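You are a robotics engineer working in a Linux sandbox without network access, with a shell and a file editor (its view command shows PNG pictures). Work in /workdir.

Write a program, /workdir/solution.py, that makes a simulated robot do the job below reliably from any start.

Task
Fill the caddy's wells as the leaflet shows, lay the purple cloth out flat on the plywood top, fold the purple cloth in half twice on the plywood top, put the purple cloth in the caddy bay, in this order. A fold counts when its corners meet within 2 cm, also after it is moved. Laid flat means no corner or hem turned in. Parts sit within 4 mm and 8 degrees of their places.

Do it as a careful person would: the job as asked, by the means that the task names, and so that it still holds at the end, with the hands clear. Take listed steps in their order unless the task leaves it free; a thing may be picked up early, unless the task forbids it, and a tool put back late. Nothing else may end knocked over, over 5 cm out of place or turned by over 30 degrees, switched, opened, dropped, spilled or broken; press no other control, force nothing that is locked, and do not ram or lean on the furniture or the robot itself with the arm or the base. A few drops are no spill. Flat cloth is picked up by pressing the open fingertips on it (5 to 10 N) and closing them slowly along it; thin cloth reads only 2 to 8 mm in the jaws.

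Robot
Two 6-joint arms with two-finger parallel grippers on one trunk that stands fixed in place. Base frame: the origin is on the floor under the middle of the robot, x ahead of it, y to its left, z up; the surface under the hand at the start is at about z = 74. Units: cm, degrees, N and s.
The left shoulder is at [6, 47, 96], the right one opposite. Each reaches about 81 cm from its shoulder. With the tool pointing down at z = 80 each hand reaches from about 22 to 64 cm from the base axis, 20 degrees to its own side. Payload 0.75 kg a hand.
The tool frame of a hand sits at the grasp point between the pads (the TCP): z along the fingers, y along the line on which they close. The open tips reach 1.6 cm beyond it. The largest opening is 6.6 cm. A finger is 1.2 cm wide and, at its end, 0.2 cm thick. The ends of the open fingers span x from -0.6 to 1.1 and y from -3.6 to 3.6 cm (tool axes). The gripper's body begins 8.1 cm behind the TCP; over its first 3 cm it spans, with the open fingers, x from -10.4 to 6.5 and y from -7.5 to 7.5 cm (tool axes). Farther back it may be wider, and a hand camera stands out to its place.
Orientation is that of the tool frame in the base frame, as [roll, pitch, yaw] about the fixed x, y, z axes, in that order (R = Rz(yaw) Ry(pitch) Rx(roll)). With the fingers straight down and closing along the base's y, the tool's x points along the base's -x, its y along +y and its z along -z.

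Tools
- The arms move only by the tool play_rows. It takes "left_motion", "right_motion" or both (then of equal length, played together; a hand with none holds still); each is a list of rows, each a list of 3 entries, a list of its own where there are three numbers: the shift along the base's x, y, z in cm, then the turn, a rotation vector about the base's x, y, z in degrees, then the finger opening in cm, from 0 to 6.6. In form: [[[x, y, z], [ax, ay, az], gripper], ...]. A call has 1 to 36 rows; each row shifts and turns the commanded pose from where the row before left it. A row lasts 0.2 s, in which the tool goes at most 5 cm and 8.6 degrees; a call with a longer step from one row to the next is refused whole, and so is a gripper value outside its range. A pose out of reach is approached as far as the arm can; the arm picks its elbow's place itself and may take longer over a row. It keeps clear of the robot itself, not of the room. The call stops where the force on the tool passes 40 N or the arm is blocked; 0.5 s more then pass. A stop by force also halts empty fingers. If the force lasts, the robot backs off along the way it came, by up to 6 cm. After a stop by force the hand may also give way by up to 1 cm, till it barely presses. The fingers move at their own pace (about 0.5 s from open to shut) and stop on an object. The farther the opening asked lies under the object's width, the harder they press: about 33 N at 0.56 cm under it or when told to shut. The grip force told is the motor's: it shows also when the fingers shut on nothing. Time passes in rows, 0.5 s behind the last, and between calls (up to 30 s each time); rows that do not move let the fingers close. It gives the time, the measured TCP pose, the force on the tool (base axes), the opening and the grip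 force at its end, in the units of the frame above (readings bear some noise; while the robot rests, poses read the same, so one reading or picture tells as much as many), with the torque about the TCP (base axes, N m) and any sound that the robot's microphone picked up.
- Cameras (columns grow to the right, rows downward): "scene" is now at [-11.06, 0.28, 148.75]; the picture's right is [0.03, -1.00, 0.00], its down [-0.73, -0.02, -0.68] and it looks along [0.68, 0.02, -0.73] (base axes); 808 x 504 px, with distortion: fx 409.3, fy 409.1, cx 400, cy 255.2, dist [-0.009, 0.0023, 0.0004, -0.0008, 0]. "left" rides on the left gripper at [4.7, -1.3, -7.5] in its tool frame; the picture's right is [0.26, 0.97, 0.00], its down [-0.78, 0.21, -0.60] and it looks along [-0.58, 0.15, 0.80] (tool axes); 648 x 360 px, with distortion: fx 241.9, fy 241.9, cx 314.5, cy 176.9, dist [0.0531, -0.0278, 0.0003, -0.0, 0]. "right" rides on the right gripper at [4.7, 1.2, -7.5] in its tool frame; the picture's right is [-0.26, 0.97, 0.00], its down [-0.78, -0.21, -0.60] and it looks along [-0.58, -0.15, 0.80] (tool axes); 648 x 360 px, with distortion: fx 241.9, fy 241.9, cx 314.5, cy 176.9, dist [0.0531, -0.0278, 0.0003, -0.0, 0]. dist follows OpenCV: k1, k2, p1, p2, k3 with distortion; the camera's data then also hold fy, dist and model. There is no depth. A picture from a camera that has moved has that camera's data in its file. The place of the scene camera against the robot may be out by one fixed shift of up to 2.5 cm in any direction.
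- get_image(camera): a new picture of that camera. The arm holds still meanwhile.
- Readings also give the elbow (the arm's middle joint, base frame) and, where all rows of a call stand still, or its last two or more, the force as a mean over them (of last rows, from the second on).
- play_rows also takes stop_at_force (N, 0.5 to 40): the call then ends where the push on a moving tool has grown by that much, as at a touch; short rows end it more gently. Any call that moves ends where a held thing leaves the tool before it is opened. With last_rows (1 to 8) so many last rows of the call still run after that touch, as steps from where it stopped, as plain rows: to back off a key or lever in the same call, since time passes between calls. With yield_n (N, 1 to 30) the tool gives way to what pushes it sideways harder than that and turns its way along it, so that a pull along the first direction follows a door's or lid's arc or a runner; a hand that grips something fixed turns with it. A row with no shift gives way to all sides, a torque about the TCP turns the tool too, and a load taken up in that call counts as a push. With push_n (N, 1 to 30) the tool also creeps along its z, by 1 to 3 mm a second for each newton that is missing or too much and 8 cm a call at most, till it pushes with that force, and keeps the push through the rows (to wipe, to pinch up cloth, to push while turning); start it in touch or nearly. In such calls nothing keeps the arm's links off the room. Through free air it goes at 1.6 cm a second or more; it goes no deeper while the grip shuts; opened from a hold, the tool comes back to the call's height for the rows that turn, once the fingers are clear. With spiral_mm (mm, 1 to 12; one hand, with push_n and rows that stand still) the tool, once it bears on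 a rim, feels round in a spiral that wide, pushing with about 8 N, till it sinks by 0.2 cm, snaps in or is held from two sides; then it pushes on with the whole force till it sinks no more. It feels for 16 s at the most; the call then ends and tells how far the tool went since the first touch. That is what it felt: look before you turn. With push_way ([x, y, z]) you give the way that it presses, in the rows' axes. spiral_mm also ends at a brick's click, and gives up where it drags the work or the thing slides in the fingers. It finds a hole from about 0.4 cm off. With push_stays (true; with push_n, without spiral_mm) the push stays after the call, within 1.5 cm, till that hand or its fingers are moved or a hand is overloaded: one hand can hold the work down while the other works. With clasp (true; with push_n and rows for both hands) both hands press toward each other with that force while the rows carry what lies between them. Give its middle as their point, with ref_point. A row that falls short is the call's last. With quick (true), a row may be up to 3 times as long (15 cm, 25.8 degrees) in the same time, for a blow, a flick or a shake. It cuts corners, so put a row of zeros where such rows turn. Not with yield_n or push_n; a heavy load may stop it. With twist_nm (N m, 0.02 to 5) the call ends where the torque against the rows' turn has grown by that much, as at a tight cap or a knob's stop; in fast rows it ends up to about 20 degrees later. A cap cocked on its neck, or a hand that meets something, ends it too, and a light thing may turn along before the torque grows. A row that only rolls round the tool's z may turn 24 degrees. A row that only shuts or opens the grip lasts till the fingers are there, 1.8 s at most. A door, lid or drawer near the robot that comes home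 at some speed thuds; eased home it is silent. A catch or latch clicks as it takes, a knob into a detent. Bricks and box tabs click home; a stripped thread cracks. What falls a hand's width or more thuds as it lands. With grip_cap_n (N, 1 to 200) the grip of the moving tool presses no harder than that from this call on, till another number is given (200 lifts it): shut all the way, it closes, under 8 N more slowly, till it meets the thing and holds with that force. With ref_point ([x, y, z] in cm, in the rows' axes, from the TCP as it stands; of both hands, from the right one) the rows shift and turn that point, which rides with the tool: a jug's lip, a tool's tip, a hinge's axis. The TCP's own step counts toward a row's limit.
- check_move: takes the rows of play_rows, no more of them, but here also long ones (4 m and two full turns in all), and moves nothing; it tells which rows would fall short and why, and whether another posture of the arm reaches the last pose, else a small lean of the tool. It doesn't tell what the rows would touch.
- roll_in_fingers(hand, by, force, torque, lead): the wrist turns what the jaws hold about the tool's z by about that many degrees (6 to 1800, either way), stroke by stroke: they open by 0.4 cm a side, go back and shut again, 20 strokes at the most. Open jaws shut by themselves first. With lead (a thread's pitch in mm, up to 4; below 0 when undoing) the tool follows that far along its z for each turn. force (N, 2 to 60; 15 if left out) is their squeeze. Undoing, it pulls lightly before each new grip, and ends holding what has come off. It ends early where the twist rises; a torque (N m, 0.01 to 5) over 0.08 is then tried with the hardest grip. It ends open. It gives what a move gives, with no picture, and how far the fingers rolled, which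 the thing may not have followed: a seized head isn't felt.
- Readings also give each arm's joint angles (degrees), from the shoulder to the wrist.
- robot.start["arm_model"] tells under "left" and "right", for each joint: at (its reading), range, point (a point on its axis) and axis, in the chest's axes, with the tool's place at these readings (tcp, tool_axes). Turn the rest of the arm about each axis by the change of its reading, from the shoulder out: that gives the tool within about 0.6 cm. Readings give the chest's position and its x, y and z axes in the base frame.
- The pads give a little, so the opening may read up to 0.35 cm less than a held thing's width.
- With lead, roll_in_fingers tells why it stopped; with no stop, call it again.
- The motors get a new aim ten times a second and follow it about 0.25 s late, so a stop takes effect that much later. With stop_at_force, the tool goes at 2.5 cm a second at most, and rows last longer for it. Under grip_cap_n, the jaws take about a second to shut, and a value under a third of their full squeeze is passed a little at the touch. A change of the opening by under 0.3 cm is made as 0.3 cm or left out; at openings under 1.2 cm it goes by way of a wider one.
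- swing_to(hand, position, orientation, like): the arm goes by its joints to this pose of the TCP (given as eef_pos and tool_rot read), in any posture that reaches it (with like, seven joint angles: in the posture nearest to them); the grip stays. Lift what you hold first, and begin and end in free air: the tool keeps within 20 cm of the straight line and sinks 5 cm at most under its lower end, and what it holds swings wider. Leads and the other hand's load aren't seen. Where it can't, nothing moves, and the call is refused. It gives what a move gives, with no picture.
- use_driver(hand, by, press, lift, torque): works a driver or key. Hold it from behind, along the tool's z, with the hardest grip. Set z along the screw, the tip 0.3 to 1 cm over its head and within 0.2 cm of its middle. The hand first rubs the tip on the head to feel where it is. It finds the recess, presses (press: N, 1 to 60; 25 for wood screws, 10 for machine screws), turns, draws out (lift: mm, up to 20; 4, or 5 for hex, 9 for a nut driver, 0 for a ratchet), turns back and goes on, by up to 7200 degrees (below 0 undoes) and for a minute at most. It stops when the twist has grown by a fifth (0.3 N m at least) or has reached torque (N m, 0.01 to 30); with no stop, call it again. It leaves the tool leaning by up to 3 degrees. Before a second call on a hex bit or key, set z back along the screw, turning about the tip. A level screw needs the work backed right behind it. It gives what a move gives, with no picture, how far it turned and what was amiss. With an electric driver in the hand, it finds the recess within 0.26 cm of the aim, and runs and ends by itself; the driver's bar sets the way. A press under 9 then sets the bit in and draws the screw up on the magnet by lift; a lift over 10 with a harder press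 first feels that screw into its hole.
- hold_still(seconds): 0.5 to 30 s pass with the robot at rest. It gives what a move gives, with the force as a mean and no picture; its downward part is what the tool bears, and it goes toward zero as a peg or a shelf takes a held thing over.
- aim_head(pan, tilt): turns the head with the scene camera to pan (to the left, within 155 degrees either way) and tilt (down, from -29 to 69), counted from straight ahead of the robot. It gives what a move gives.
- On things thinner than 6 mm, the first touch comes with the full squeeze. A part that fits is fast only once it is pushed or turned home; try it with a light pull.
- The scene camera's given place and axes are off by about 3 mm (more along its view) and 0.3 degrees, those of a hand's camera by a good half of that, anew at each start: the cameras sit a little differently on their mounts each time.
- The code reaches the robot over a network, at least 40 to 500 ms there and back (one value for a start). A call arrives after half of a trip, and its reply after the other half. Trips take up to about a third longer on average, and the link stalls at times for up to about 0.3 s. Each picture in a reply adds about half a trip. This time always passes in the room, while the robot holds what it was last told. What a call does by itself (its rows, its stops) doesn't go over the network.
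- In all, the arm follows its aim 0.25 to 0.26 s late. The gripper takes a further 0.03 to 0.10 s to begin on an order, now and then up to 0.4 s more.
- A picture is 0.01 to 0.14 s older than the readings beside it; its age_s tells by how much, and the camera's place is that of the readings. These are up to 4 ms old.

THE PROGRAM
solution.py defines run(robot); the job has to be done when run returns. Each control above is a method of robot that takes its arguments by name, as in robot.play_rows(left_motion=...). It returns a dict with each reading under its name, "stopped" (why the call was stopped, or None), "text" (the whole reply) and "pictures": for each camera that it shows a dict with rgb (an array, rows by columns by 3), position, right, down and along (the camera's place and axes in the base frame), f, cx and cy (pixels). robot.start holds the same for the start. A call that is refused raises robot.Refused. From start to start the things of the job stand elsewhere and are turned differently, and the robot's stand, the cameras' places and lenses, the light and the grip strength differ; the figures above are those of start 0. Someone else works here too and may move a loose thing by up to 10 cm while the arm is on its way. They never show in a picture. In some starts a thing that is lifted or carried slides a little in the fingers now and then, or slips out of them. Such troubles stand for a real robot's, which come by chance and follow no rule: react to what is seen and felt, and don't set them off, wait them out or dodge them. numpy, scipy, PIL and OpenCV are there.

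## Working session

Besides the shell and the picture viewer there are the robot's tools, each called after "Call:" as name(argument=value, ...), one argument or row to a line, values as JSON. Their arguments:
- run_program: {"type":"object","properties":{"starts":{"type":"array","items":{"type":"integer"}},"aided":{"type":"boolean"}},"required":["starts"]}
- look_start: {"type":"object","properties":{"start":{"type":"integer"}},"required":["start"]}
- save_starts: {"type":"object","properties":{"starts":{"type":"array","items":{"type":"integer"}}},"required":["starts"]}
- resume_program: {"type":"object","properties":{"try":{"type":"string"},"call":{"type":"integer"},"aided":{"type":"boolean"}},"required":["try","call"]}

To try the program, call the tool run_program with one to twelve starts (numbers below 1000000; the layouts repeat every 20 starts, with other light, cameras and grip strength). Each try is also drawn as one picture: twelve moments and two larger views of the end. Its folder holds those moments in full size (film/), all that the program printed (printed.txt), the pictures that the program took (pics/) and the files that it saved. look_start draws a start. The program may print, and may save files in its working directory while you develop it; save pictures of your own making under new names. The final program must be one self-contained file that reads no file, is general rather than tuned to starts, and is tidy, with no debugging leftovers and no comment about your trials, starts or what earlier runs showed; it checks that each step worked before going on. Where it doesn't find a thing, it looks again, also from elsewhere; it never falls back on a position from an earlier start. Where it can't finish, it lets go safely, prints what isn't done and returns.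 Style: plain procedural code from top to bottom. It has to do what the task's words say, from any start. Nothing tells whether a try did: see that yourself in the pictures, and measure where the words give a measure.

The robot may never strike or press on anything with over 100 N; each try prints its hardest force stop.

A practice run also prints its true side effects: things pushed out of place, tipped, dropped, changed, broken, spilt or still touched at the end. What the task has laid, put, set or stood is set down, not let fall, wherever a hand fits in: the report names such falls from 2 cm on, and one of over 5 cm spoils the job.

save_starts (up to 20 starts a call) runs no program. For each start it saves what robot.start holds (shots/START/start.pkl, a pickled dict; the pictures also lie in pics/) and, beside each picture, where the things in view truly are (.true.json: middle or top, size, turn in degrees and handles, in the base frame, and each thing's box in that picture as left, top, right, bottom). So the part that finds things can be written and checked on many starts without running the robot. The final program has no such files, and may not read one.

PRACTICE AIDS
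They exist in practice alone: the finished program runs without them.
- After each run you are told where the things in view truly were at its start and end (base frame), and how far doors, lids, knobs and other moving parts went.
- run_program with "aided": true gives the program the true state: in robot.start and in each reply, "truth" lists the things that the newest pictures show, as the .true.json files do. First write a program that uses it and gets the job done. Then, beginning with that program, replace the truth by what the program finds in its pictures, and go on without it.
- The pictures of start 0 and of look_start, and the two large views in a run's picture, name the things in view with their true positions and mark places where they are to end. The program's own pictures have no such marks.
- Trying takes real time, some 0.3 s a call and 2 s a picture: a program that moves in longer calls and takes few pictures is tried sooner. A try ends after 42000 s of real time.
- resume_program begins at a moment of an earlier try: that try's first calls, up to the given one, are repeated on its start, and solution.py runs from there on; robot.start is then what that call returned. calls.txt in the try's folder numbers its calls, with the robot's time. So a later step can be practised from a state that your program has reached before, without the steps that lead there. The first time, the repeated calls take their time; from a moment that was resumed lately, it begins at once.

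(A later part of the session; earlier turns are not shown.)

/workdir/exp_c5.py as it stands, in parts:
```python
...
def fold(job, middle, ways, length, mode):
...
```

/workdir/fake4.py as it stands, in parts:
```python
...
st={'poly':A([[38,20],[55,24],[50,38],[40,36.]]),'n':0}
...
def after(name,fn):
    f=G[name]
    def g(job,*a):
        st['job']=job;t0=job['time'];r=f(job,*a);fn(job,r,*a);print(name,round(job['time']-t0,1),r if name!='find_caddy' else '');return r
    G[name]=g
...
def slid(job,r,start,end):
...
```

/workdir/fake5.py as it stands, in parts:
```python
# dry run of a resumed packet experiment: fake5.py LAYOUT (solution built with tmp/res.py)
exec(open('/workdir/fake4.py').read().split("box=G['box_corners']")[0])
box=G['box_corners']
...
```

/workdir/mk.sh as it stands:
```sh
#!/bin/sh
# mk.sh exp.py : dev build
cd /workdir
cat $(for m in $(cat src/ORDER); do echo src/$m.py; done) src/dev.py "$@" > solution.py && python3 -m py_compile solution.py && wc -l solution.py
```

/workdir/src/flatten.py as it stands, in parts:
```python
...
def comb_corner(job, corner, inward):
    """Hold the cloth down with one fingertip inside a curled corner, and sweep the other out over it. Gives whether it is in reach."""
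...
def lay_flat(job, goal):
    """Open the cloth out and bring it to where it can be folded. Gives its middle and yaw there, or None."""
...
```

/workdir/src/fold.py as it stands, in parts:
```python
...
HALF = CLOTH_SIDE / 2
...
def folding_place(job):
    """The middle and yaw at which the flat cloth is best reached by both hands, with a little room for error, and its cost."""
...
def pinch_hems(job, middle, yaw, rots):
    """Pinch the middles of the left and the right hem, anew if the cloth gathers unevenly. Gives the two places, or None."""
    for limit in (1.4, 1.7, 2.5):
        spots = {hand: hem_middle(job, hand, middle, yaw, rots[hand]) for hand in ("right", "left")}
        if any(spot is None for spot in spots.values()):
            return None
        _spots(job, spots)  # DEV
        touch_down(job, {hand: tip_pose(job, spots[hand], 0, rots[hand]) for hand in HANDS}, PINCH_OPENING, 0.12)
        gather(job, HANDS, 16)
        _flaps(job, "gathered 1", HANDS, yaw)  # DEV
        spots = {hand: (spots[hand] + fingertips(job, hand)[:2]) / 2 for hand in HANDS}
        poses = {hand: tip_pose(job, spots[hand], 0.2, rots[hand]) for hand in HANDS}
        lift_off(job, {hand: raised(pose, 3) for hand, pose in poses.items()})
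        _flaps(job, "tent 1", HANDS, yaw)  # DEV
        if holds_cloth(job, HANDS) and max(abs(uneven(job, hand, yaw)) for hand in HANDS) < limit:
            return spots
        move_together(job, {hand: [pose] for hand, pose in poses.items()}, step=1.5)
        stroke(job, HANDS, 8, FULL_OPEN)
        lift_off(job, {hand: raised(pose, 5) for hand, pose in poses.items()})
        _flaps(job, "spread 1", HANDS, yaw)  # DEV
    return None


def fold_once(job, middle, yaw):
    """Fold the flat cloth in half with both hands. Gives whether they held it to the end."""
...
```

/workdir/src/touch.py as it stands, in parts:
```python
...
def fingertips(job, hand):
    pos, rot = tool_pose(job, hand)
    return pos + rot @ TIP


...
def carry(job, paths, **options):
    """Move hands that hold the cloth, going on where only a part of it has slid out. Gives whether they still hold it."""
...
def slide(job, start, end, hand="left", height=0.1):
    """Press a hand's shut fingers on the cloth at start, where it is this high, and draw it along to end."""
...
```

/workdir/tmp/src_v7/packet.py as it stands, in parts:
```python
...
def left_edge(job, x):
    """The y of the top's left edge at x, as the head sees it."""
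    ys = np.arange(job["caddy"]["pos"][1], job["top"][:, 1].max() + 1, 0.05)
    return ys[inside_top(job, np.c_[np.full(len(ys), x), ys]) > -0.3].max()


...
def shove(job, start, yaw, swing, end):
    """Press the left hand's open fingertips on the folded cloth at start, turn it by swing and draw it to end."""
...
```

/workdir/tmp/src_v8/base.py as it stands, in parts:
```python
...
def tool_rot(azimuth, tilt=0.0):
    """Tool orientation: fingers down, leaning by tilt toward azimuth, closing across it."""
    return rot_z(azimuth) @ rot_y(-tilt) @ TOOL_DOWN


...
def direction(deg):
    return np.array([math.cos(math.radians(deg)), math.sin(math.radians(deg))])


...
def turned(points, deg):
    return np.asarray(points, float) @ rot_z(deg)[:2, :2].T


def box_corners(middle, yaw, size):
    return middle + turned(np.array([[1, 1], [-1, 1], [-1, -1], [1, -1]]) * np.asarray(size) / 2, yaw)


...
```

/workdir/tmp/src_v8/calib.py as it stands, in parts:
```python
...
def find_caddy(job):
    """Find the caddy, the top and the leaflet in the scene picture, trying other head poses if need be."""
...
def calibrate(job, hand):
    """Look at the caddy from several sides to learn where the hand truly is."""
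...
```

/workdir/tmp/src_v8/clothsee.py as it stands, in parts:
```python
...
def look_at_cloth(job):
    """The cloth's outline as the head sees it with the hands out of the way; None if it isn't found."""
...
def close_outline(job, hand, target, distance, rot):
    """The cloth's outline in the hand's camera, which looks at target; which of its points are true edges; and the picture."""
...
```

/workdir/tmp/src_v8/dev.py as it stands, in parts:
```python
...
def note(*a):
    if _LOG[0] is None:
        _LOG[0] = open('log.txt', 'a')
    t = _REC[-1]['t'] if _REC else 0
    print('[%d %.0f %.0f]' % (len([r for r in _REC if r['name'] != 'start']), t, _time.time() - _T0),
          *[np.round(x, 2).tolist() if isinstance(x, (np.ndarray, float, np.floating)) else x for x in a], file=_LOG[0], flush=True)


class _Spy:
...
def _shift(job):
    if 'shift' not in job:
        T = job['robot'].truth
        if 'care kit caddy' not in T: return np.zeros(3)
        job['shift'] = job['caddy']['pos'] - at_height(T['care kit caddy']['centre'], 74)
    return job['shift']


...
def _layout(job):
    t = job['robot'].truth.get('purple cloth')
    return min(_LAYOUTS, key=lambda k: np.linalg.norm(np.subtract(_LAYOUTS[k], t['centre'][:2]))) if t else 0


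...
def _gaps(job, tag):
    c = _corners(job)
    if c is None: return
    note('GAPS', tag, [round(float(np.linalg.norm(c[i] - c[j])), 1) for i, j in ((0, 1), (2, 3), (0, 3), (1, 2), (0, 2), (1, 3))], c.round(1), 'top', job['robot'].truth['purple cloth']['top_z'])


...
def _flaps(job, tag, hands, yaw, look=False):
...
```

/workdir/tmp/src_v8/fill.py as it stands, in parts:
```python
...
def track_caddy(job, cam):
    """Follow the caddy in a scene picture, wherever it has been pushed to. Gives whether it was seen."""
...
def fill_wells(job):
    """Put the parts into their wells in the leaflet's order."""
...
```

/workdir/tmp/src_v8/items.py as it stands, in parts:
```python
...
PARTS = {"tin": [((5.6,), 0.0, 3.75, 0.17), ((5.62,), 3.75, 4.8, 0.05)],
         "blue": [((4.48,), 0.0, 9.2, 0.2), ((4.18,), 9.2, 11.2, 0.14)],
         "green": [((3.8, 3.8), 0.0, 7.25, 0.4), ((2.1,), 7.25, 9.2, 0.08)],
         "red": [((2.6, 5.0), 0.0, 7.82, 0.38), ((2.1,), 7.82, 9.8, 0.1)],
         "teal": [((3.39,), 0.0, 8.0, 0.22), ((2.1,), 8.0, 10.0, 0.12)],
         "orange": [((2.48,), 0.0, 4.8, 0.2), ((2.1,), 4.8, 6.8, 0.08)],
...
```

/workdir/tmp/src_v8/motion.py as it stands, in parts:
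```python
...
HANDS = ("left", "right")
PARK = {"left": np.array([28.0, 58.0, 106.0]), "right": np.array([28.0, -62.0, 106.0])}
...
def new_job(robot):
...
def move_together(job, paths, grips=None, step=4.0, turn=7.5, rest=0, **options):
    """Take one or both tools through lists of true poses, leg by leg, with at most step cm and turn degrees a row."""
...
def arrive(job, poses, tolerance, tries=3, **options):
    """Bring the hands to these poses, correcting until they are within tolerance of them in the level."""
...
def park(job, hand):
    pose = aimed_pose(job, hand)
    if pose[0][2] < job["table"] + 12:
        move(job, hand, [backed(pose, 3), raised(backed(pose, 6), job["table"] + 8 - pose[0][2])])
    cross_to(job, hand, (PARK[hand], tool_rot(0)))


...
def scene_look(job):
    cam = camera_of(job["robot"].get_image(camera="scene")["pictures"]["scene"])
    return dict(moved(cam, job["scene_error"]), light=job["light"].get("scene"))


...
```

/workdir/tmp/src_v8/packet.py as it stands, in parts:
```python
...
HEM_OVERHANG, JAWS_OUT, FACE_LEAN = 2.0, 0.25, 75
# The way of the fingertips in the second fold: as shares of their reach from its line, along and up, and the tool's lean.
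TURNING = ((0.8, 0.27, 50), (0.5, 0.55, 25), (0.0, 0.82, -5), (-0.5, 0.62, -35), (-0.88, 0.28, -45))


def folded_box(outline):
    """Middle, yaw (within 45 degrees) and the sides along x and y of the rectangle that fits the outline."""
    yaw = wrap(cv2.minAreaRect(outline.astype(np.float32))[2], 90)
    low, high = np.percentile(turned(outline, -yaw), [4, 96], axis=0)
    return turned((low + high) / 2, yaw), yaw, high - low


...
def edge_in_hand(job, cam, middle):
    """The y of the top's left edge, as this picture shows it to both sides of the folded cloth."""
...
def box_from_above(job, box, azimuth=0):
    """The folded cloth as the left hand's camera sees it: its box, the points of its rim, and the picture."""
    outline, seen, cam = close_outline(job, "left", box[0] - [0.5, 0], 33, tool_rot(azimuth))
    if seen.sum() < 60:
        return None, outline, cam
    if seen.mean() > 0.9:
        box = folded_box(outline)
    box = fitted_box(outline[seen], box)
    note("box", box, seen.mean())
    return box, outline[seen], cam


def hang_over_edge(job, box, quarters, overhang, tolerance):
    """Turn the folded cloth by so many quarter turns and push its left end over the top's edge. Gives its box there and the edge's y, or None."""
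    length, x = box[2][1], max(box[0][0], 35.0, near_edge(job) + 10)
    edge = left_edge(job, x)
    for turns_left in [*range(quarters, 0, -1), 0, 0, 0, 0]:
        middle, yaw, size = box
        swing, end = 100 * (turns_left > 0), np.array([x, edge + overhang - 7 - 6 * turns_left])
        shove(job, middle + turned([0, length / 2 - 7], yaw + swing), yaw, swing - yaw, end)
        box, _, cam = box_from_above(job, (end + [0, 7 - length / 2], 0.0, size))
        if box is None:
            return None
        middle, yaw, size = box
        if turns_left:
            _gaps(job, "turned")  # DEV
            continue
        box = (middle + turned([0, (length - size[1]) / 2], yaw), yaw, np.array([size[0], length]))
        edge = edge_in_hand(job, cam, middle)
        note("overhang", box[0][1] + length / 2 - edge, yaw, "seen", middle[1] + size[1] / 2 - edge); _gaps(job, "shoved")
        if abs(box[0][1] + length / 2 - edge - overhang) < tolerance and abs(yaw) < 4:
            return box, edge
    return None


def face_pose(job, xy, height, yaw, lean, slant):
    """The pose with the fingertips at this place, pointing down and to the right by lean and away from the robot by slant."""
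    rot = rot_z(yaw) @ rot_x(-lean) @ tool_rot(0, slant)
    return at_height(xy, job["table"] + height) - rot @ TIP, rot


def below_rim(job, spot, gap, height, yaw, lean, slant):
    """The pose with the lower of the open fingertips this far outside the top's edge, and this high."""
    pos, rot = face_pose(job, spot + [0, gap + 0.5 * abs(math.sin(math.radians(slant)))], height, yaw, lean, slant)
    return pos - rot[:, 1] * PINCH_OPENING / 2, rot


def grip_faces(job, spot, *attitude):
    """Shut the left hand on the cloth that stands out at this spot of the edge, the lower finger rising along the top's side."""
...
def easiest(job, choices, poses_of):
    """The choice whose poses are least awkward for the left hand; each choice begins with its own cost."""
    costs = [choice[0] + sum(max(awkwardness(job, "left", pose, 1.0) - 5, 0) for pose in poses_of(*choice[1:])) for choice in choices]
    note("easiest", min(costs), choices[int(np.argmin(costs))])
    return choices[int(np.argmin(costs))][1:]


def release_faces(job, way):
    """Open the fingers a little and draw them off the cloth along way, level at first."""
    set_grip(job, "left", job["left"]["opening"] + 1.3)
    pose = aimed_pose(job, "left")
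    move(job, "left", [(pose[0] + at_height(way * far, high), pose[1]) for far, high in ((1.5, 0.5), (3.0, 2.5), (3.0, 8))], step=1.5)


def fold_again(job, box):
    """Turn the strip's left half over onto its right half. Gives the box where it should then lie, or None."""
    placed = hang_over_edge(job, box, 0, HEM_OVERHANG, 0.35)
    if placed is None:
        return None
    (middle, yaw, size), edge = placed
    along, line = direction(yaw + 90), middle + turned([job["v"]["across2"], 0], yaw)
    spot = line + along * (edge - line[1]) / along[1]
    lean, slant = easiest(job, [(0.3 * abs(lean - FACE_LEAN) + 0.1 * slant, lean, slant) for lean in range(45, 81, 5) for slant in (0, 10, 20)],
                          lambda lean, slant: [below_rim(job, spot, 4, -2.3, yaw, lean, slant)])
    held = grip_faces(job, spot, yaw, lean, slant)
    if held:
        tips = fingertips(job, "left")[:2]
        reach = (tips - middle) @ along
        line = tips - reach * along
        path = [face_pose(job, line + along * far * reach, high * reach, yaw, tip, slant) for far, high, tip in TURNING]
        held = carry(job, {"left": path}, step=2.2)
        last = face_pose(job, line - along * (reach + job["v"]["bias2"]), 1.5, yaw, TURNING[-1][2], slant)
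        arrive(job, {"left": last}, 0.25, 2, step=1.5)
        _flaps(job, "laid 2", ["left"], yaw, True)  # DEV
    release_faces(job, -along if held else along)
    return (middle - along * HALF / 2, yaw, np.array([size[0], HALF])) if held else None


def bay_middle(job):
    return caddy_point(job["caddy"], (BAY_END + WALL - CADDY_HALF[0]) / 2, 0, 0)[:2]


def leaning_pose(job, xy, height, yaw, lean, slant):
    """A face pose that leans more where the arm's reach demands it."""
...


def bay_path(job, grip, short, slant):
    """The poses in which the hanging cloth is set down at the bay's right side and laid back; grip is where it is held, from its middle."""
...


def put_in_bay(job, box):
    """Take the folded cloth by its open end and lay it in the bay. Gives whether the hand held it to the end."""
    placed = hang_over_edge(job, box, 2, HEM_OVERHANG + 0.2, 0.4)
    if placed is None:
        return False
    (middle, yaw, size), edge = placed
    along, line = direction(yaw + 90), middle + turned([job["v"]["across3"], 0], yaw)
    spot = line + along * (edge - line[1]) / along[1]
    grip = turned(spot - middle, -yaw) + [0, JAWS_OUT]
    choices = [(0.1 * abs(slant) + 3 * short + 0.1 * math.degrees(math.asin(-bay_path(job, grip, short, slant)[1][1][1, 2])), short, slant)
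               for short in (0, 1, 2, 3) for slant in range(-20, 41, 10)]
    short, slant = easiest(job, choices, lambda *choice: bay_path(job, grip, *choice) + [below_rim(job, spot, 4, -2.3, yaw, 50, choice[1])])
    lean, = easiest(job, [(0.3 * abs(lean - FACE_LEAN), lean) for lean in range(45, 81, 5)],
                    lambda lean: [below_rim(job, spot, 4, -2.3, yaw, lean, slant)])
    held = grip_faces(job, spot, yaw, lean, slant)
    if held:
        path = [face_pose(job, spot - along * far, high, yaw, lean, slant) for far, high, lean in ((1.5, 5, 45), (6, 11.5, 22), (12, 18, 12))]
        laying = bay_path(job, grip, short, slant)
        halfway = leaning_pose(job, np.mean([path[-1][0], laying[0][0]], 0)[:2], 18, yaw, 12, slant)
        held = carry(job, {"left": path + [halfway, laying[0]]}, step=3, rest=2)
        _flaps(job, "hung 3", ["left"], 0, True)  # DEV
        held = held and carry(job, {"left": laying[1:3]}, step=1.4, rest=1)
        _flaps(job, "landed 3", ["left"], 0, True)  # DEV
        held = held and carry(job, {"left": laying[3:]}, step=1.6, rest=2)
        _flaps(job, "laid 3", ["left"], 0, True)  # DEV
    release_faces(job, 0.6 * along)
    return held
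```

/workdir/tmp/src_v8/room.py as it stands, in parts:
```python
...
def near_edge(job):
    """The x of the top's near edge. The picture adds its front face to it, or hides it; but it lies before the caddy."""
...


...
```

```bash
cd /workdir && python3 - <<'E'
import re
p='src/packet.py'; s=open(p).read()
a=s.index('def hang_over_edge'); b=s.index('def face_pose')
s=s[:a]+'''def edge_place(job, box):
    """The place on the top's left edge where the folded cloth is pushed over it."""
    x = max(box[0][0], 35.0, near_edge(job) + 10)
    return np.array([x, left_edge(job, x)])


def hang_over_edge(job, box, quarters, overhang):
    """Turn the folded cloth by so many quarter turns and push its left end over the top's edge. Gives its box there and the edge's y, or None."""
    length, (x, edge) = box[2][1], edge_place(job, box)
    for count in range(-quarters, 4):
        (middle, yaw, size), turns_left = box, max(-count, 0)
        swing, end = 100 * (turns_left > 0), np.array([x, edge + overhang - 7 - 6 * turns_left])
        shove(job, middle + turned([0, length / 2 - 7], yaw + swing), yaw, swing - yaw, end)
        box, cam = box_from_above(job, (end + [0, 7 - length / 2], 0.0, size))
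        if box is None:
            return None
        middle, yaw, size = box
        if turns_left:
            _gaps(job, "turned")  # DEV
            continue
        box = (middle + turned([0, (length - size[1]) / 2], yaw), yaw, np.array([size[0], length]))
        edge = edge_in_hand(job, cam, middle)
        note("overhang", box[0][1] + length / 2 - edge, yaw, "seen", middle[1] + size[1] / 2 - edge); _gaps(job, "shoved")
        if abs(box[0][1] + length / 2 - edge - overhang) < 0.37 + 0.11 * count and abs(yaw) < 4 + count:
            return box, edge
    return None


'''+s[b:]
s=s.replace('''    """The folded cloth as the left hand's camera sees it: its box, the points of its rim, and the picture."""''','''    """The box of the folded cloth as the left hand's camera sees it, or None; and the picture."""''')
s=s.replace("        return None, outline, cam\n","        return None, cam\n").replace("    return box, outline[seen], cam\n","    return box, cam\n")
a=s.index('def fold_again'); b=s.index('def bay_middle')
s=s[:a]+'''def take_by_faces(job, box, quarters, overhang, across, slants):
    """Push the folded cloth over the edge and grip it there, so far across from its middle line. Gives its box and the hand's slant, or None."""
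    for turns in (quarters, 0, 0):
        placed = hang_over_edge(job, box, turns, overhang)
        if placed is None:
            return None
        box, edge = placed
        along, line = direction(box[1] + 90), box[0] + turned([across, 0], box[1])
        spot = line + along * (edge - line[1]) / along[1]
        choices = [(0.3 * abs(lean - FACE_LEAN) + 0.1 * slant, lean, slant) for lean in range(45, 81, 5) for slant in slants]
        lean, slant = easiest(job, choices, lambda lean, slant: [below_rim(job, spot, 4, -2.3, box[1], lean, slant)])
        if grip_faces(job, spot, box[1], lean, slant):
            return box, slant
        release_faces(job, along)
    return None


def fold_again(job, box):
    """Turn the strip's left half over onto its right half. Gives the box where it should then lie, or None."""
    taken = take_by_faces(job, box, 0, HEM_OVERHANG, 1.0, (0, 10, 20))
    if taken is None:
        return None
    (middle, yaw, size), slant = taken
    along, tips = direction(yaw + 90), fingertips(job, "left")[:2]
    reach = (tips - middle) @ along
    line = tips - reach * along
    held = carry(job, {"left": [face_pose(job, line + along * far * reach, high * reach, yaw, lean, slant) for far, high, lean in TURNING]}, step=2.2)
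    arrive(job, {"left": face_pose(job, line - along * (reach + job["v"]["bias2"]), 1.5, yaw, TURNING[-1][2], slant)}, 0.25, 2, step=1.5)
    _flaps(job, "laid 2", ["left"], yaw, True)  # DEV
    release_faces(job, -along)
    return (middle - along * HALF / 2, yaw, np.array([size[0], HALF])) if held else None


'''+s[b:]
a=s.index('def put_in_bay')
s=s[:a]+'''def put_in_bay(job, box):
    """Take the folded cloth by its open end and lay it in the bay. Gives whether the hand held it to the end."""
    overhang, across = HEM_OVERHANG + 0.2, -1.8
    spot, grip = edge_place(job, box) + [across, 0], np.array([across, box[2][1] / 2 - overhang + JAWS_OUT])
    choices = [(0.1 * abs(slant) + 3 * short + 0.1 * math.degrees(math.asin(-bay_path(job, grip, short, slant)[1][1][1, 2])), short, slant)
               for short in (0, 1, 2, 3) for slant in range(-20, 41, 10)]
    short, slant = easiest(job, choices, lambda *choice: bay_path(job, grip, *choice) + [below_rim(job, spot, 4, -2.3, 0, 50, choice[1])])
    taken = take_by_faces(job, box, 2, overhang, across, [slant])
    if taken is None:
        return False
    (middle, yaw, _), _ = taken
    along, spot = direction(yaw + 90), fingertips(job, "left")[:2]
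    note("grip", grip, turned(spot - middle, -yaw), short, slant)
    track_caddy(job, scene_look(job))
    path = [face_pose(job, spot - along * far, high, yaw, lean, slant) for far, high, lean in ((1.75, 5, 45), (6, 11.5, 22), (12, 18, 12))]
    laying = bay_path(job, turned(spot - middle, -yaw), short, slant)
    halfway = leaning_pose(job, np.mean([path[-1][0], laying[0][0]], 0)[:2], 18, yaw, 12, slant)
    held = carry(job, {"left": path + [halfway, laying[0]]}, step=3, rest=2)
    _flaps(job, "hung 3", ["left"], 0, True)  # DEV
    held = held and carry(job, {"left": laying[1:3]}, step=1.4, rest=1)
    _flaps(job, "landed 3", ["left"], 0, True)  # DEV
    held = held and carry(job, {"left": laying[3:]}, step=1.6, rest=2)
    _flaps(job, "laid 3", ["left"], 0, True)  # DEV
    release_faces(job, 0.6 * along)
    return held


def settle_in_bay(job, size):
    """Draw the folded cloth off the bay's left wall if it lies on that. Gives whether it then lies in the bay."""
    for tries_left in (2, 1, 0):
        box, _ = box_from_above(job, (bay_middle(job), job["caddy"]["yaw"], size), -90)
        if box is None:
            return False
        right = box[0] - turned([0, box[2][1] / 2], box[1])
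        offset = turned(right - bay_middle(job), -job["caddy"]["yaw"]) + [0, SEEN_IN_BAY]
        note("in bay", offset, box); _gaps(job, "bay")
        if not (tries_left and 1.2 < offset[1] < 8):
            break
        park(job, "left")
        way = direction(job["caddy"]["yaw"] - 90)
        slide(job, right - 2.5 * way, right + (offset[1] - 2.5) * way, "right", 1.3)
        park(job, "right")
    return np.abs(offset).max() < 2.3 and box[2].max() < 18.5
'''
s=s.replace('''(-0.88, 0.28, -45))
''','''(-0.88, 0.28, -45))
# How far right of the bay's middle the folded cloth's edge is seen when it lies in the middle.
SEEN_IN_BAY = 8.65
''')
open(p,'w').write(s)
E
cat > src/main.py <<'E'


# ------------------------------------------------------------ the whole job


def measures(box, least, most):
    note("measures", box and box[2])
    return box is not None and np.all(box[2] > least) and np.all(box[2] < most)


def fold_twice(job, middle, yaw):
    """Fold the flat cloth twice and measure it after each fold. Gives its box if its layers have come out even, else None."""
    _gaps(job, "flat")  # DEV
    held = fold_once(job, middle, yaw)
    outline = look_at_cloth(job)
    _gaps(job, "fold1")  # DEV
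    strip = folded_box(outline) if held and outline is not None else None
    if strip: close_outline(job, 'left', strip[0] + [2, 0], 30, tool_rot(0)); note('STRIP')  # DEV
    if not measures(strip, (13.3, 28.3), (15.7, 30.9)):
        return None
    box = fold_again(job, strip)
    box = box and box_from_above(job, box)[0]
    _gaps(job, "fold2")  # DEV
    if box: box = _tidy(job, box)  # DEV
    return box if measures(box, 13.3, 16.3) else None


def fold_and_stow(job):
    """Lay the cloth flat, fold it and put it in the bay, beginning anew where a step goes wrong. Gives what isn't done."""
    undone = "the cloth is not laid flat, folded and put in the bay"
    for _ in range(5):
        track_caddy(job, scene_look(job))
        flat = lay_flat(job, folding_place(job))
        note("FLAT", flat)
        if flat is None:
            break
        undone = "the cloth is not folded and put in the bay"
        box = fold_twice(job, *flat)
        if box is not None and put_in_bay(job, box):
            return None if settle_in_bay(job, box[2]) else "the folded cloth doesn't lie well in the bay"
    return undone


def do_job(job):
    """Gives what isn't done, or None."""
    move_together(job, {hand: [(PARK[hand], tool_rot(0))] for hand in HANDS}, step=4.8, turn=8)
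    if not find_caddy(job):
        return "nothing is done, for the caddy wasn't found"
    if job["robot"].truth: _shift(job)  # DEV
    if not any(calibrate(job, "right") for _ in range(2)):
        return "nothing is done, for the right hand couldn't see the caddy"
    if job["v"]["skip"]: job["seated"] = set(PARTS)  # DEV
    if not job["v"]["skip"]:  # DEV
      if not fill_wells(job):
        return "the cloth is untouched, and these parts are not in their wells: " + ", ".join(sorted(set(PARTS) - job["seated"]))
    park(job, "right")
    if not any(calibrate(job, "left") for _ in range(2)):
        return "the cloth is untouched, for the left hand couldn't see the caddy"
    return fold_and_stow(job)


def run(robot):
    robot = _Spy(robot)  # DEV
    job = new_job(robot)
    job["v"] = _variant(job)  # DEV
    try:
        undone = do_job(job)
        for hand in HANDS:
            park(job, hand)
    except robot.Refused as refusal:
        undone = f"the job was broken off, for a move was refused ({refusal})"
    print("Not done: " + undone if undone else "Done.")
    note("END", undone); _gaps(job, "end")
E
sed -i 's/ packet$/ packet main/' src/ORDER; cat src/ORDER; cat fake4.py | head -120
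```

```text
base camera colours caddy items room partsee motion calib grasp fill clothsee touch flatten fold packet main
# dry run of the cloth steps with a drawn cloth: fake4.py LAYOUT
import sys,os,numpy as np,lib0,cv2
src=open('/workdir/solution.py').read();G={};exec(compile(src,'solution.py','exec'),G)
S,T=lib0.load(int(sys.argv[1]));os.chdir('/tmp')
A=np.array
st={'poly':A([[38,20],[55,24],[50,38],[40,36.]]),'n':0}
class Fake:
    class Refused(Exception): pass
    def __init__(s):
        s.start=dict(S,truth=list(T.values()))
        s.pose={h:G['reading'](s.start,h) for h in ('left','right')};s.cmd=dict(s.pose);s.g={'left':6.6,'right':6.6};s.t=0;s.first=True
        s.mount={}
        for h in s.pose:
            c=G['camera_of'](S['pictures'][h]);p,r=s.pose[h];s.mount[h]=(r.T@(c['pos']-p),c['axes']@r)
    def rep(s):
        d=dict(t=s.t,stopped=None,text='',pictures={},truth=list(T.values()))
        for h,(p,r) in s.pose.items():
            d.update({h+'_eef_pos':list(p),h+'_tool_rot':list(G['Rotation'].from_matrix(r).as_euler('xyz',degrees=True)),h+'_opening':max(.2,s.g[h]),h+'_contact_force':[0,0,0],h+'_gripper_force':0})
        return d
    def play_rows(s,**k):
        n=0
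        for h in s.pose:
            rows=k.get(h+'_motion',[]);assert len(rows)<=36;n=max(n,len(rows))
            for a,b,g in rows:
                assert np.linalg.norm(a)<=5 and np.linalg.norm(b)<=8.6 and 0<=g<=6.6,(a,b,g)
                s.cmd[h]=(s.cmd[h][0]+a,G['rot_vec'](b)@s.cmd[h][1]);s.g[h]=g
                qc=G['inverse'](h,*s.cmd[h]);q=G['inverse'](h,*s.pose[h]);one=np.ones(6)
                s.pose[h]=G['forward'](h,np.clip(q,qc-G['joint_lead'](qc,one),qc-G['joint_lead'](qc,-one)))
                st.setdefault('track',[]).append((h,s.pose[h],g))
        s.t+=.2*n+.6
        return s.rep()
    def aim_head(s,**k): return s.rep()
    def hold_still(s,**k): return s.rep()
    def get_image(s,camera):
        p=dict(S['pictures'][camera])
        if s.first: s.first=False
        else:
            if camera!='scene':
                pos,rot=s.pose[camera];m=s.mount[camera];ax=m[1]@rot.T
                p.update(position=pos+rot@m[0],right=ax[0],down=ax[1],along=ax[2])
            cam=G['camera_of'](p);im=np.full(p['rgb'].shape,(200,170,125),np.uint8);im[:30]=120
            P=st['poly'];P=np.vstack([np.linspace(a,b,20) for a,b in zip(P,np.roll(P,-1,0))])
            if camera=='scene': cam=G['moved'](cam,st['job']['scene_error'])
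            cv2.fillPoly(im,[(G['project'](cam,np.c_[P,np.full(len(P),74.2)])*8).astype(np.int32)],(120,70,150),cv2.LINE_AA,3);p['rgb']=im
        return dict(s.rep(),pictures={camera:p})
def after(name,fn):
    f=G[name]
    def g(job,*a):
        st['job']=job;t0=job['time'];r=f(job,*a);fn(job,r,*a);print(name,round(job['time']-t0,1),r if name!='find_caddy' else '');return r
    G[name]=g
box=G['box_corners']
G['calibrate']=lambda job,h:True
after('find_caddy',lambda *a:0)
after('folding_place',lambda job,r:st.update(goal=r))
after('hang_and_lay',lambda job,*a:st.update(poly=A([[26,45],[54,33],[66,45],[54,57.]])))
def slid(job,r,start,end):
    st['n']+=1;n=st['n']
    cutbox=lambda m,y,c:m+G['turned'](A([[15,15-c],[15-c,15],[-15,15],[-15,-15],[15,-15]]),y)
    if n<=3: st['poly']=cutbox(A([45,40]),20,2.3)
    elif n<=4: st['poly']=box(A([45,40]),20,(27,30))
    elif n<=7: st['poly']=box(A([45,40]),20,(27,30))
    elif n<=8: st['poly']=box(A([47,G['left_edge'](job,47)-19]),100,(27,30))
    elif n<=9: st['poly']=cutbox(A([45,40]),20,2.3)
    elif n<=11: st['poly']=cutbox(A([45,40]),20,2.3)
    elif n<=12: st['poly']=box(A([45,40]),20,(30,30))
    else: st['poly']=box(st['goal'][0]+[.5,.4],2,(30,30))
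after('iron_corner',lambda *a:0)
after('slide',slid)
after('fold_once',lambda job,*a:st.update(poly=box(A([max(29.5,G['near_edge'](job)+1)+7,st['goal'][0][1]+1]),1,(14.8,29.7))))
after('fold_again',lambda job,r,*a:st.update(poly=box(r[0]+[.2,.2],1,(14.8,14.8))))
after('shove',lambda job,r,start,yaw,swing,end,back=0:st.update(poly=G['turned'](st['poly']-start,swing*.88+.7)+end+[.1,-.1]))
after('put_in_bay',lambda job,*a:st.update(poly=box(G['bay_middle'](job)+[0,0],1,(14.8,14.8))))
if os.path.exists('log.txt'): os.remove('log.txt')
G['run'](Fake())
job=st['job'];worst={}
for h,(p,r),g in st['track']:
    P=p+G['hand_points'](round(g,1))@r.T
    for k,v in (('things',G['clearance'](job,P).min()),('caddy',G['caddy_distance'](job,P).min()),('margin',G['joint_margin'](G['inverse'](h,p,r)))):
        if v<worst.get((h,k),(99,))[0]: worst[h,k]=(round(float(v),1),p.round(0).tolist())
print(worst)
```

```bash
cd /workdir && for s in 0 10 15 17 6; do echo == $s; grep -h "GAPS \(flat\|fold1\|fold2\|bay\)" runs/030_start$s/log.txt | cut -c1-200; done
```

```text
== 0
[57 128 609] GAPS flat [29.3, 29.3, 28.7, 29.4, 41.9, 40.7] [[53.2, 35.4, 74.1], [24.1, 32.3, 74.1], [26.7, 3.0, 74.1], [55.8, 6.8, 74.2]] top 75.2
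[75 177 859] GAPS fold1 [2.3, 1.5, 29.8, 29.5, 28.5, 30.8] [[44.0, 34.7, 74.1], [41.9, 35.7, 74.1], [43.0, 6.2, 74.1], [42.3, 4.9, 74.1]] top 75.5
[108 239 1150] GAPS fold2 [1.8, 1.4, 1.1, 2.5, 1.4, 1.6] [[43.0, 38.1, 75.1], [41.3, 37.7, 74.8], [43.3, 39.0, 74.1], [42.7, 37.7, 74.1]] top 76.5
[159 337 1815] GAPS bay [1.3, 1.1, 1.2, 1.6, 0.8, 1.4] [[28.2, -1.9, 75.3], [29.5, -1.9, 75.2], [28.1, -2.1, 74.5], [28.6, -1.1, 74.5]] top 77.3
== 10
[121 285 1238] GAPS flat [29.4, 29.6, 29.6, 29.6, 42.1, 41.5] [[26.9, 32.2, 74.2], [26.8, 2.8, 74.3], [56.4, 2.2, 74.2], [56.5, 31.8, 74.1]] top 74.5
[142 336 1536] GAPS fold1 [29.5, 29.9, 0.4, 0.6, 30.1, 29.3] [[41.0, 32.9, 74.1], [41.5, 3.4, 74.1], [41.6, 2.8, 74.3], [41.4, 32.7, 74.1]] top 76.3
[168 383 1783] GAPS fold2 [0.9, 0.6, 0.4, 0.5, 1.0, 0.7] [[41.7, 36.3, 74.9], [41.3, 36.1, 74.1], [41.4, 35.6, 74.3], [41.7, 36.0, 74.7]] top 76.9
[219 481 2350] GAPS bay [1.4, 0.9, 0.7, 0.6, 1.6, 0.9] [[32.5, -4.2, 75.2], [33.4, -3.4, 74.5], [33.2, -2.9, 74.7], [32.7, -3.6, 75.0]] top 78.9
== 15
[77 178 938] GAPS flat [29.6, 29.1, 28.8, 29.5, 41.7, 41.0] [[51.1, 30.7, 74.1], [51.9, 1.1, 74.1], [22.4, 0.4, 74.1], [22.3, 29.5, 74.6]] top 74.8
[97 230 1189] GAPS fold1 [29.9, 29.6, 2.1, 1.0, 28.9, 30.6] [[43.6, 31.6, 74.1], [44.2, 1.7, 74.2], [44.1, 2.7, 74.1], [41.6, 32.2, 74.1]] top 75.6
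[130 290 1477] GAPS fold2 [1.3, 2.3, 1.7, 1.1, 1.7, 2.0] [[43.6, 33.4, 75.5], [43.8, 33.3, 74.2], [43.6, 34.4, 74.1], [42.0, 33.0, 75.0]] top 76.3
[174 371 2012] GAPS bay [1.5, 1.4, 1.0, 0.9, 1.5, 1.7] [[22.1, -6.2, 76.0], [21.9, -5.7, 74.6], [22.2, -6.5, 74.5], [23.0, -6.5, 75.7]] top 76.1
== 17
[81 195 951] GAPS flat [29.2, 29.5, 29.0, 29.4, 41.7, 41.2] [[33.2, 34.5, 74.6], [32.9, 5.3, 74.1], [62.3, 4.7, 74.2], [62.2, 34.2, 74.1]] top 74.7
[101 244 1193] GAPS fold1 [29.6, 29.8, 0.6, 0.4, 29.7, 29.7] [[44.4, 34.0, 74.1], [43.8, 4.4, 74.1], [43.5, 4.3, 74.4], [44.8, 34.1, 74.5]] top 76.8
[127 293 1438] GAPS fold2 [1.3, 0.6, 0.9, 0.3, 1.2, 0.5] [[45.9, 37.0, 75.1], [45.8, 36.1, 74.1], [45.7, 36.0, 74.4], [46.0, 36.5, 74.4]] top 77.2
[171 379 2051] GAPS bay [2.0, 1.1, 1.0, 0.3, 2.0, 1.0] [[37.8, -3.6, 75.4], [38.2, -1.9, 74.5], [38.3, -1.8, 74.8], [37.9, -2.8, 74.8]] top 78.4
== 6
[72 175 877] GAPS flat [29.2, 29.1, 29.4, 29.0, 41.7, 40.8] [[56.2, 26.4, 74.1], [56.2, -2.8, 75.6], [27.3, -3.7, 74.1], [26.8, 25.4, 74.1]] top 75.6
[92 224 1141] GAPS fold1 [29.6, 29.7, 0.4, 0.9, 29.7, 29.7] [[41.8, 27.9, 74.1], [43.1, -1.7, 74.7], [43.8, -1.7, 74.1], [41.4, 27.9, 74.1]] top 75.7
[119 271 1394] GAPS fold2 [1.3, 1.9, 0.5, 0.7, 1.7, 1.3] [[41.6, 26.8, 75.2], [41.8, 27.9, 74.5], [42.4, 27.9, 74.1], [41.1, 27.0, 75.2]] top 76.5
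[170 363 2003] GAPS bay [0.5, 1.3, 0.5, 1.0, 1.4, 0.4] [[32.2, -9.3, 77.5], [32.3, -9.4, 77.0], [31.7, -9.4, 76.2], [32.4, -9.7, 77.2]] top 77.5
```

```bash
cd /workdir && cat > exp_k5.py <<'E'


DEV_LIMIT = 640
BASE = dict(skip=True, comb=4, bias2=0.35, tidy=True)
VARIANTS = [dict(), dict(comb=0)]


def _variant(job):
    layout = _layout(job)
    v = BASE | VARIANTS[[0, 1, 2, 4, 6, 7, 8, 10, 12, 15, 16, 17, 3, 5, 9, 11, 13, 14, 18, 19].index(layout) % len(VARIANTS)]
    note('LAYOUT', layout, v)
    return v


def _tidy(job, box):
    if not job['v']['tidy'] or box[2].max() > 17: return box
    corner = box_corners(*box)[3]
    comb_corner(job, corner, box[1] + 135)
    box = box_from_above(job, box)[0]
    _gaps(job, 'tidied')
    return box
E
./mk.sh exp_k5.py && python3 - <<'E'
s=open('/workdir/fake4.py').read()
s=s.replace("after('iron_corner',lambda *a:0)","after('comb_corner',lambda *a:0)")
s=s.replace("def slid(job,r,start,end):\n","def slid(job,r,start,end,*more):\n    if more: st['poly']=st['poly']+end-start; return\n")
s=s.replace("box(G['bay_middle'](job)+[0,0],1,(14.8,14.8))","box(G['bay_middle'](job)+[0,1.5],1,(14.8,14.8))")
s=s.replace("after('find_caddy',lambda *a:0)","after('find_caddy',lambda *a:0)\nG['track_caddy']=lambda *a:True")
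open('/workdir/fake4.py','w').write(s)
E
for l in 6 2 15; do python3 fake4.py $l 2>&1 | tail -32 | cut -c1-200; done; tail -30 /tmp/log.txt | cut -c1-200
```

```text
2929 solution.py
find_caddy 0.0 
folding_place 0.0 (array([41.        , 11.02118918]), 0.0, np.float64(4.791617466375254))
hang_and_lay 17.0 [64.5 41. ]
slide 11.2 None
slide 10.2 None
slide 10.2 None
comb_corner 0.0 False
slide 8.8 None
slide 9.4 None
slide 9.4 None
slide 9.4 None
slide 9.6 None
shove 11.2 None
slide 8.8 None
slide 10.0 None
slide 10.0 None
slide 10.0 None
slide 10.0 None
fold_once 34.6 True
shove 11.8 None
fold_again 35.8 (array([36.80816541, 35.46281325]), np.float64(0.7010439387402994), array([15.00509318, 15.        ]))
comb_corner 8.4 True
shove 11.4 None
shove 12.4 None
shove 9.4 None
put_in_bay 68.6 True
slide 8.6 None
Done.
{('left', 'things'): (1.9, [29.0, 27.0, 76.0]), ('left', 'caddy'): (0.4, [38.0, -11.0, 79.0]), ('left', 'margin'): (1.2, [42.0, -4.0, 76.0]), ('right', 'things'): (1.9, [30.0, -1.0, 76.0]), ('right', 
find_caddy 0.0 
folding_place 0.0 (array([35.71677715, 28.31807827]), 0.0, np.float64(27.230910860355046))
hang_and_lay 17.2 [64.5 58.5]
slide 8.8 None
slide 8.8 None
slide 8.8 None
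comb_corner 8.4 True
slide 9.4 None
slide 9.0 None
slide 8.8 None
slide 8.4 None
slide 9.4 None
shove 13.8 None
slide 9.6 None
slide 9.4 None
slide 9.4 None
slide 9.4 None
slide 9.4 None
fold_once 37.0 True
shove 11.8 None
fold_again 35.0 (array([36.82828946, 53.11252705]), np.float64(0.7594080809985151), array([14.99363289, 15.        ]))
comb_corner 8.4 True
shove 11.4 None
shove 12.4 None
shove 9.4 None
put_in_bay 67.2 True
slide 10.0 None
Done.
{('left', 'things'): (0.6, [27.0, 16.0, 76.0]), ('left', 'caddy'): (0.5, [33.0, 6.0, 78.0]), ('left', 'margin'): (1.0, [62.0, 63.0, 76.0]), ('right', 'things'): (0.2, [30.0, 16.0, 78.0]), ('right', 'c
find_caddy 0.0 
folding_place 0.0 (array([36.68270913, 13.94271402]), 0.0, np.float64(5.284036117006986))
hang_and_lay 16.8 [64.5 46.5]
slide 11.2 None
slide 8.8 None
slide 8.8 None
comb_corner 8.4 True
slide 8.8 None
slide 9.0 None
slide 8.8 None
slide 9.6 None
slide 9.4 None
shove 13.0 None
slide 10.2 None
slide 10.0 None
slide 10.0 None
slide 10.0 None
slide 10.0 None
fold_once 34.8 True
shove 12.0 None
fold_again 36.0 (array([36.79017423, 41.22049862]), np.float64(0.5239930525195273), array([14.98569538, 15.        ]))
comb_corner 8.2 True
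shove 11.4 None
shove 12.2 None
shove 9.4 None
put_in_bay 68.0 True
slide 9.0 None
Done.
{('left', 'things'): (0.6, [27.0, 4.0, 76.0]), ('left', 'caddy'): (0.5, [28.0, -7.0, 78.0]), ('left', 'margin'): (1.0, [36.0, 67.0, 75.0]), ('right', 'things'): (1.3, [38.0, 1.0, 76.0]), ('right', 'ca
[173 335 21] box (array([37.04044279, 45.36254714]), np.float64(-1.1048792341874796), array([15.00093082, 14.96420913])) 1.0
[173 335 21] GAPS turned [9.7, 17.9, 17.0, 10.9, 2.6, 20.7] [[30.8, 15.0, 74.1], [34.3, 5.9, 74.1], [29.6, 15.5, 76.4], [45.6, 23.3, 74.1]] top 79.3
[176 346 21] shoved [0.0, 0.01, 0.0] [0.0, 0.01] [-0.01, 0.01, 0.04]
[179 349 22] box (array([37.04824035, 51.35867296]), np.float64(-1.3949324750492518), array([14.98821572, 14.96839025])) 1.0
[179 349 22] GAPS turned [9.7, 17.9, 17.0, 10.9, 2.6, 20.7] [[30.8, 15.0, 74.1], [34.3, 5.9, 74.1], [29.6, 15.5, 76.4], [45.6, 23.3, 74.1]] top 79.3
[182 357 22] shoved [0.0, 0.0, 0.0] [0.0, 0.0] [-0.02, 0.04, 0.01]
[185 362 22] box (array([37.09488345, 56.40227693]), np.float64(0.5274648424750847), array([14.98290815, 14.96799324])) 1.0
[185 362 22] edge -1.4 0.0 27
[185 362 22] overhang 2.1 0.53 seen 2.09
[185 362 22] GAPS shoved [9.7, 17.9, 17.0, 10.9, 2.6, 20.7] [[30.8, 15.0, 74.1], [34.3, 5.9, 74.1], [29.6, 15.5, 76.4], [45.6, 23.3, 74.1]] top 79.3
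[185 362 22] easiest 0.0 (0.0, 75, 0)
[188 368 22] arrive [[-0.0, -0.01, -0.01]]
[191 370 22] FLAPS open left tip [35.3, 61.3, 75.0] hold 6.0 A[-4.9, -46.2, 0.0] B[-1.5, -55.3, 0.0] C[-6.1, -45.7, 2.3] D[10.0, -38.0, 0.0] top 79.3
[194 372 22] FLAPS shut left tip [35.2, 62.0, 74.4] hold 0.2 A[-4.9, -47.0, 0.0] B[-1.5, -56.1, 0.0] C[-6.1, -46.4, 2.3] D[10.0, -38.8, 0.0] top 79.3
[194 372 22] grip [-1.8, 5.54] [-1.8, 5.66] 0 0
[197 381 22] carried [([27.7, -20.8, 92.2], 0.2)]
[199 381 22] FLAPS hung 3 left tip [27.7, -20.8, 92.2] hold 0.2 A[3.1, 35.8, 0.0] B[6.6, 26.7, 0.0] C[1.9, 36.3, 2.3] D[17.9, 44.1, 0.0] top 79.3
[200 384 22] carried [([27.7, -15.8, 85.2], 0.2)]
[202 384 22] FLAPS landed 3 left tip [27.7, -15.8, 85.2] hold 0.2 A[3.1, 30.8, 0.0] B[6.6, 21.7, 0.0] C[1.9, 31.3, 2.3] D[17.9, 39.1, 0.0] top 79.3
[203 387 22] carried [([27.7, -8.8, 76.0], 0.2)]
[205 387 22] FLAPS laid 3 left tip [27.7, -8.8, 76.0] hold 0.2 A[3.1, 23.8, 0.0] B[6.6, 14.7, 0.0] C[1.9, 24.3, 2.3] D[17.9, 32.1, 0.0] top 79.3
[209 394 22] box (array([ 29.48112521, -11.95474782]), np.float64(0.9623012255751033), array([14.98433167, 15.03357104])) 0.93
[209 394 22] in bay [0.13, 2.63] (array([ 29.48112521, -11.95474782]), np.float64(0.9623012255751033), array([14.98433167, 15.03357104]))
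[209 394 22] GAPS bay [9.7, 17.9, 17.0, 10.9, 2.6, 20.7] [[30.8, 15.0, 74.1], [34.3, 5.9, 74.1], [29.6, 15.5, 76.4], [45.6, 23.3, 74.1]] top 79.3
[213 407 22] slid [-0.0, -0.0, 1.31]
[218 419 22] box (array([ 29.47848476, -14.60115483]), np.float64(1.0810048735721622), array([14.97157922, 14.96095547])) 1.0
[218 419 22] in bay [0.15, 0.02] (array([ 29.47848476, -14.60115483]), np.float64(1.0810048735721622), array([14.97157922, 14.96095547]))
[218 419 22] GAPS bay [9.7, 17.9, 17.0, 10.9, 2.6, 20.7] [[30.8, 15.0, 74.1], [34.3, 5.9, 74.1], [29.6, 15.5, 76.4], [45.6, 23.3, 74.1]] top 79.3
[220 425 22] END None
[220 425 22] GAPS end [9.7, 17.9, 17.0, 10.9, 2.6, 20.7] [[30.8, 15.0, 74.1], [34.3, 5.9, 74.1], [29.6, 15.5, 76.4], [45.6, 23.3, 74.1]] top 79.3
```

```bash
cd /workdir && python3 - <<'E'
p='src/main.py'; s=open(p).read()
s=s.replace('''        track_caddy(job, scene_look(job))
        flat =''','''        park(job, "left")
        track_caddy(job, scene_look(job))
        flat =''')
open(p,'w').write(s)
p='src/fold.py'; s=open(p).read()
s=s.replace("for limit in (1.4, 1.7, 2.5):","for limit in (1.3, 1.6, 2.5):")
open(p,'w').write(s)
E
./mk.sh exp_k5.py && python3 fake4.py 4 | tail -3 | cut -c1-300; cp -r src tmp/src_v9
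```

```text
2930 solution.py
slide 9.8 None
Done.
{('left', 'things'): (2.3, [47.0, 11.0, 76.0]), ('left', 'caddy'): (0.5, [38.0, 1.0, 78.0]), ('left', 'margin'): (1.0, [63.0, 35.0, 76.0]), ('right', 'things'): (1.6, [42.0, 10.0, 77.0]), ('right', 'caddy'): (0.9, [40.0, -11.0, 77.0]), ('right', 'margin'): (1.7, [42.0, 10.0, 77.0])}
```

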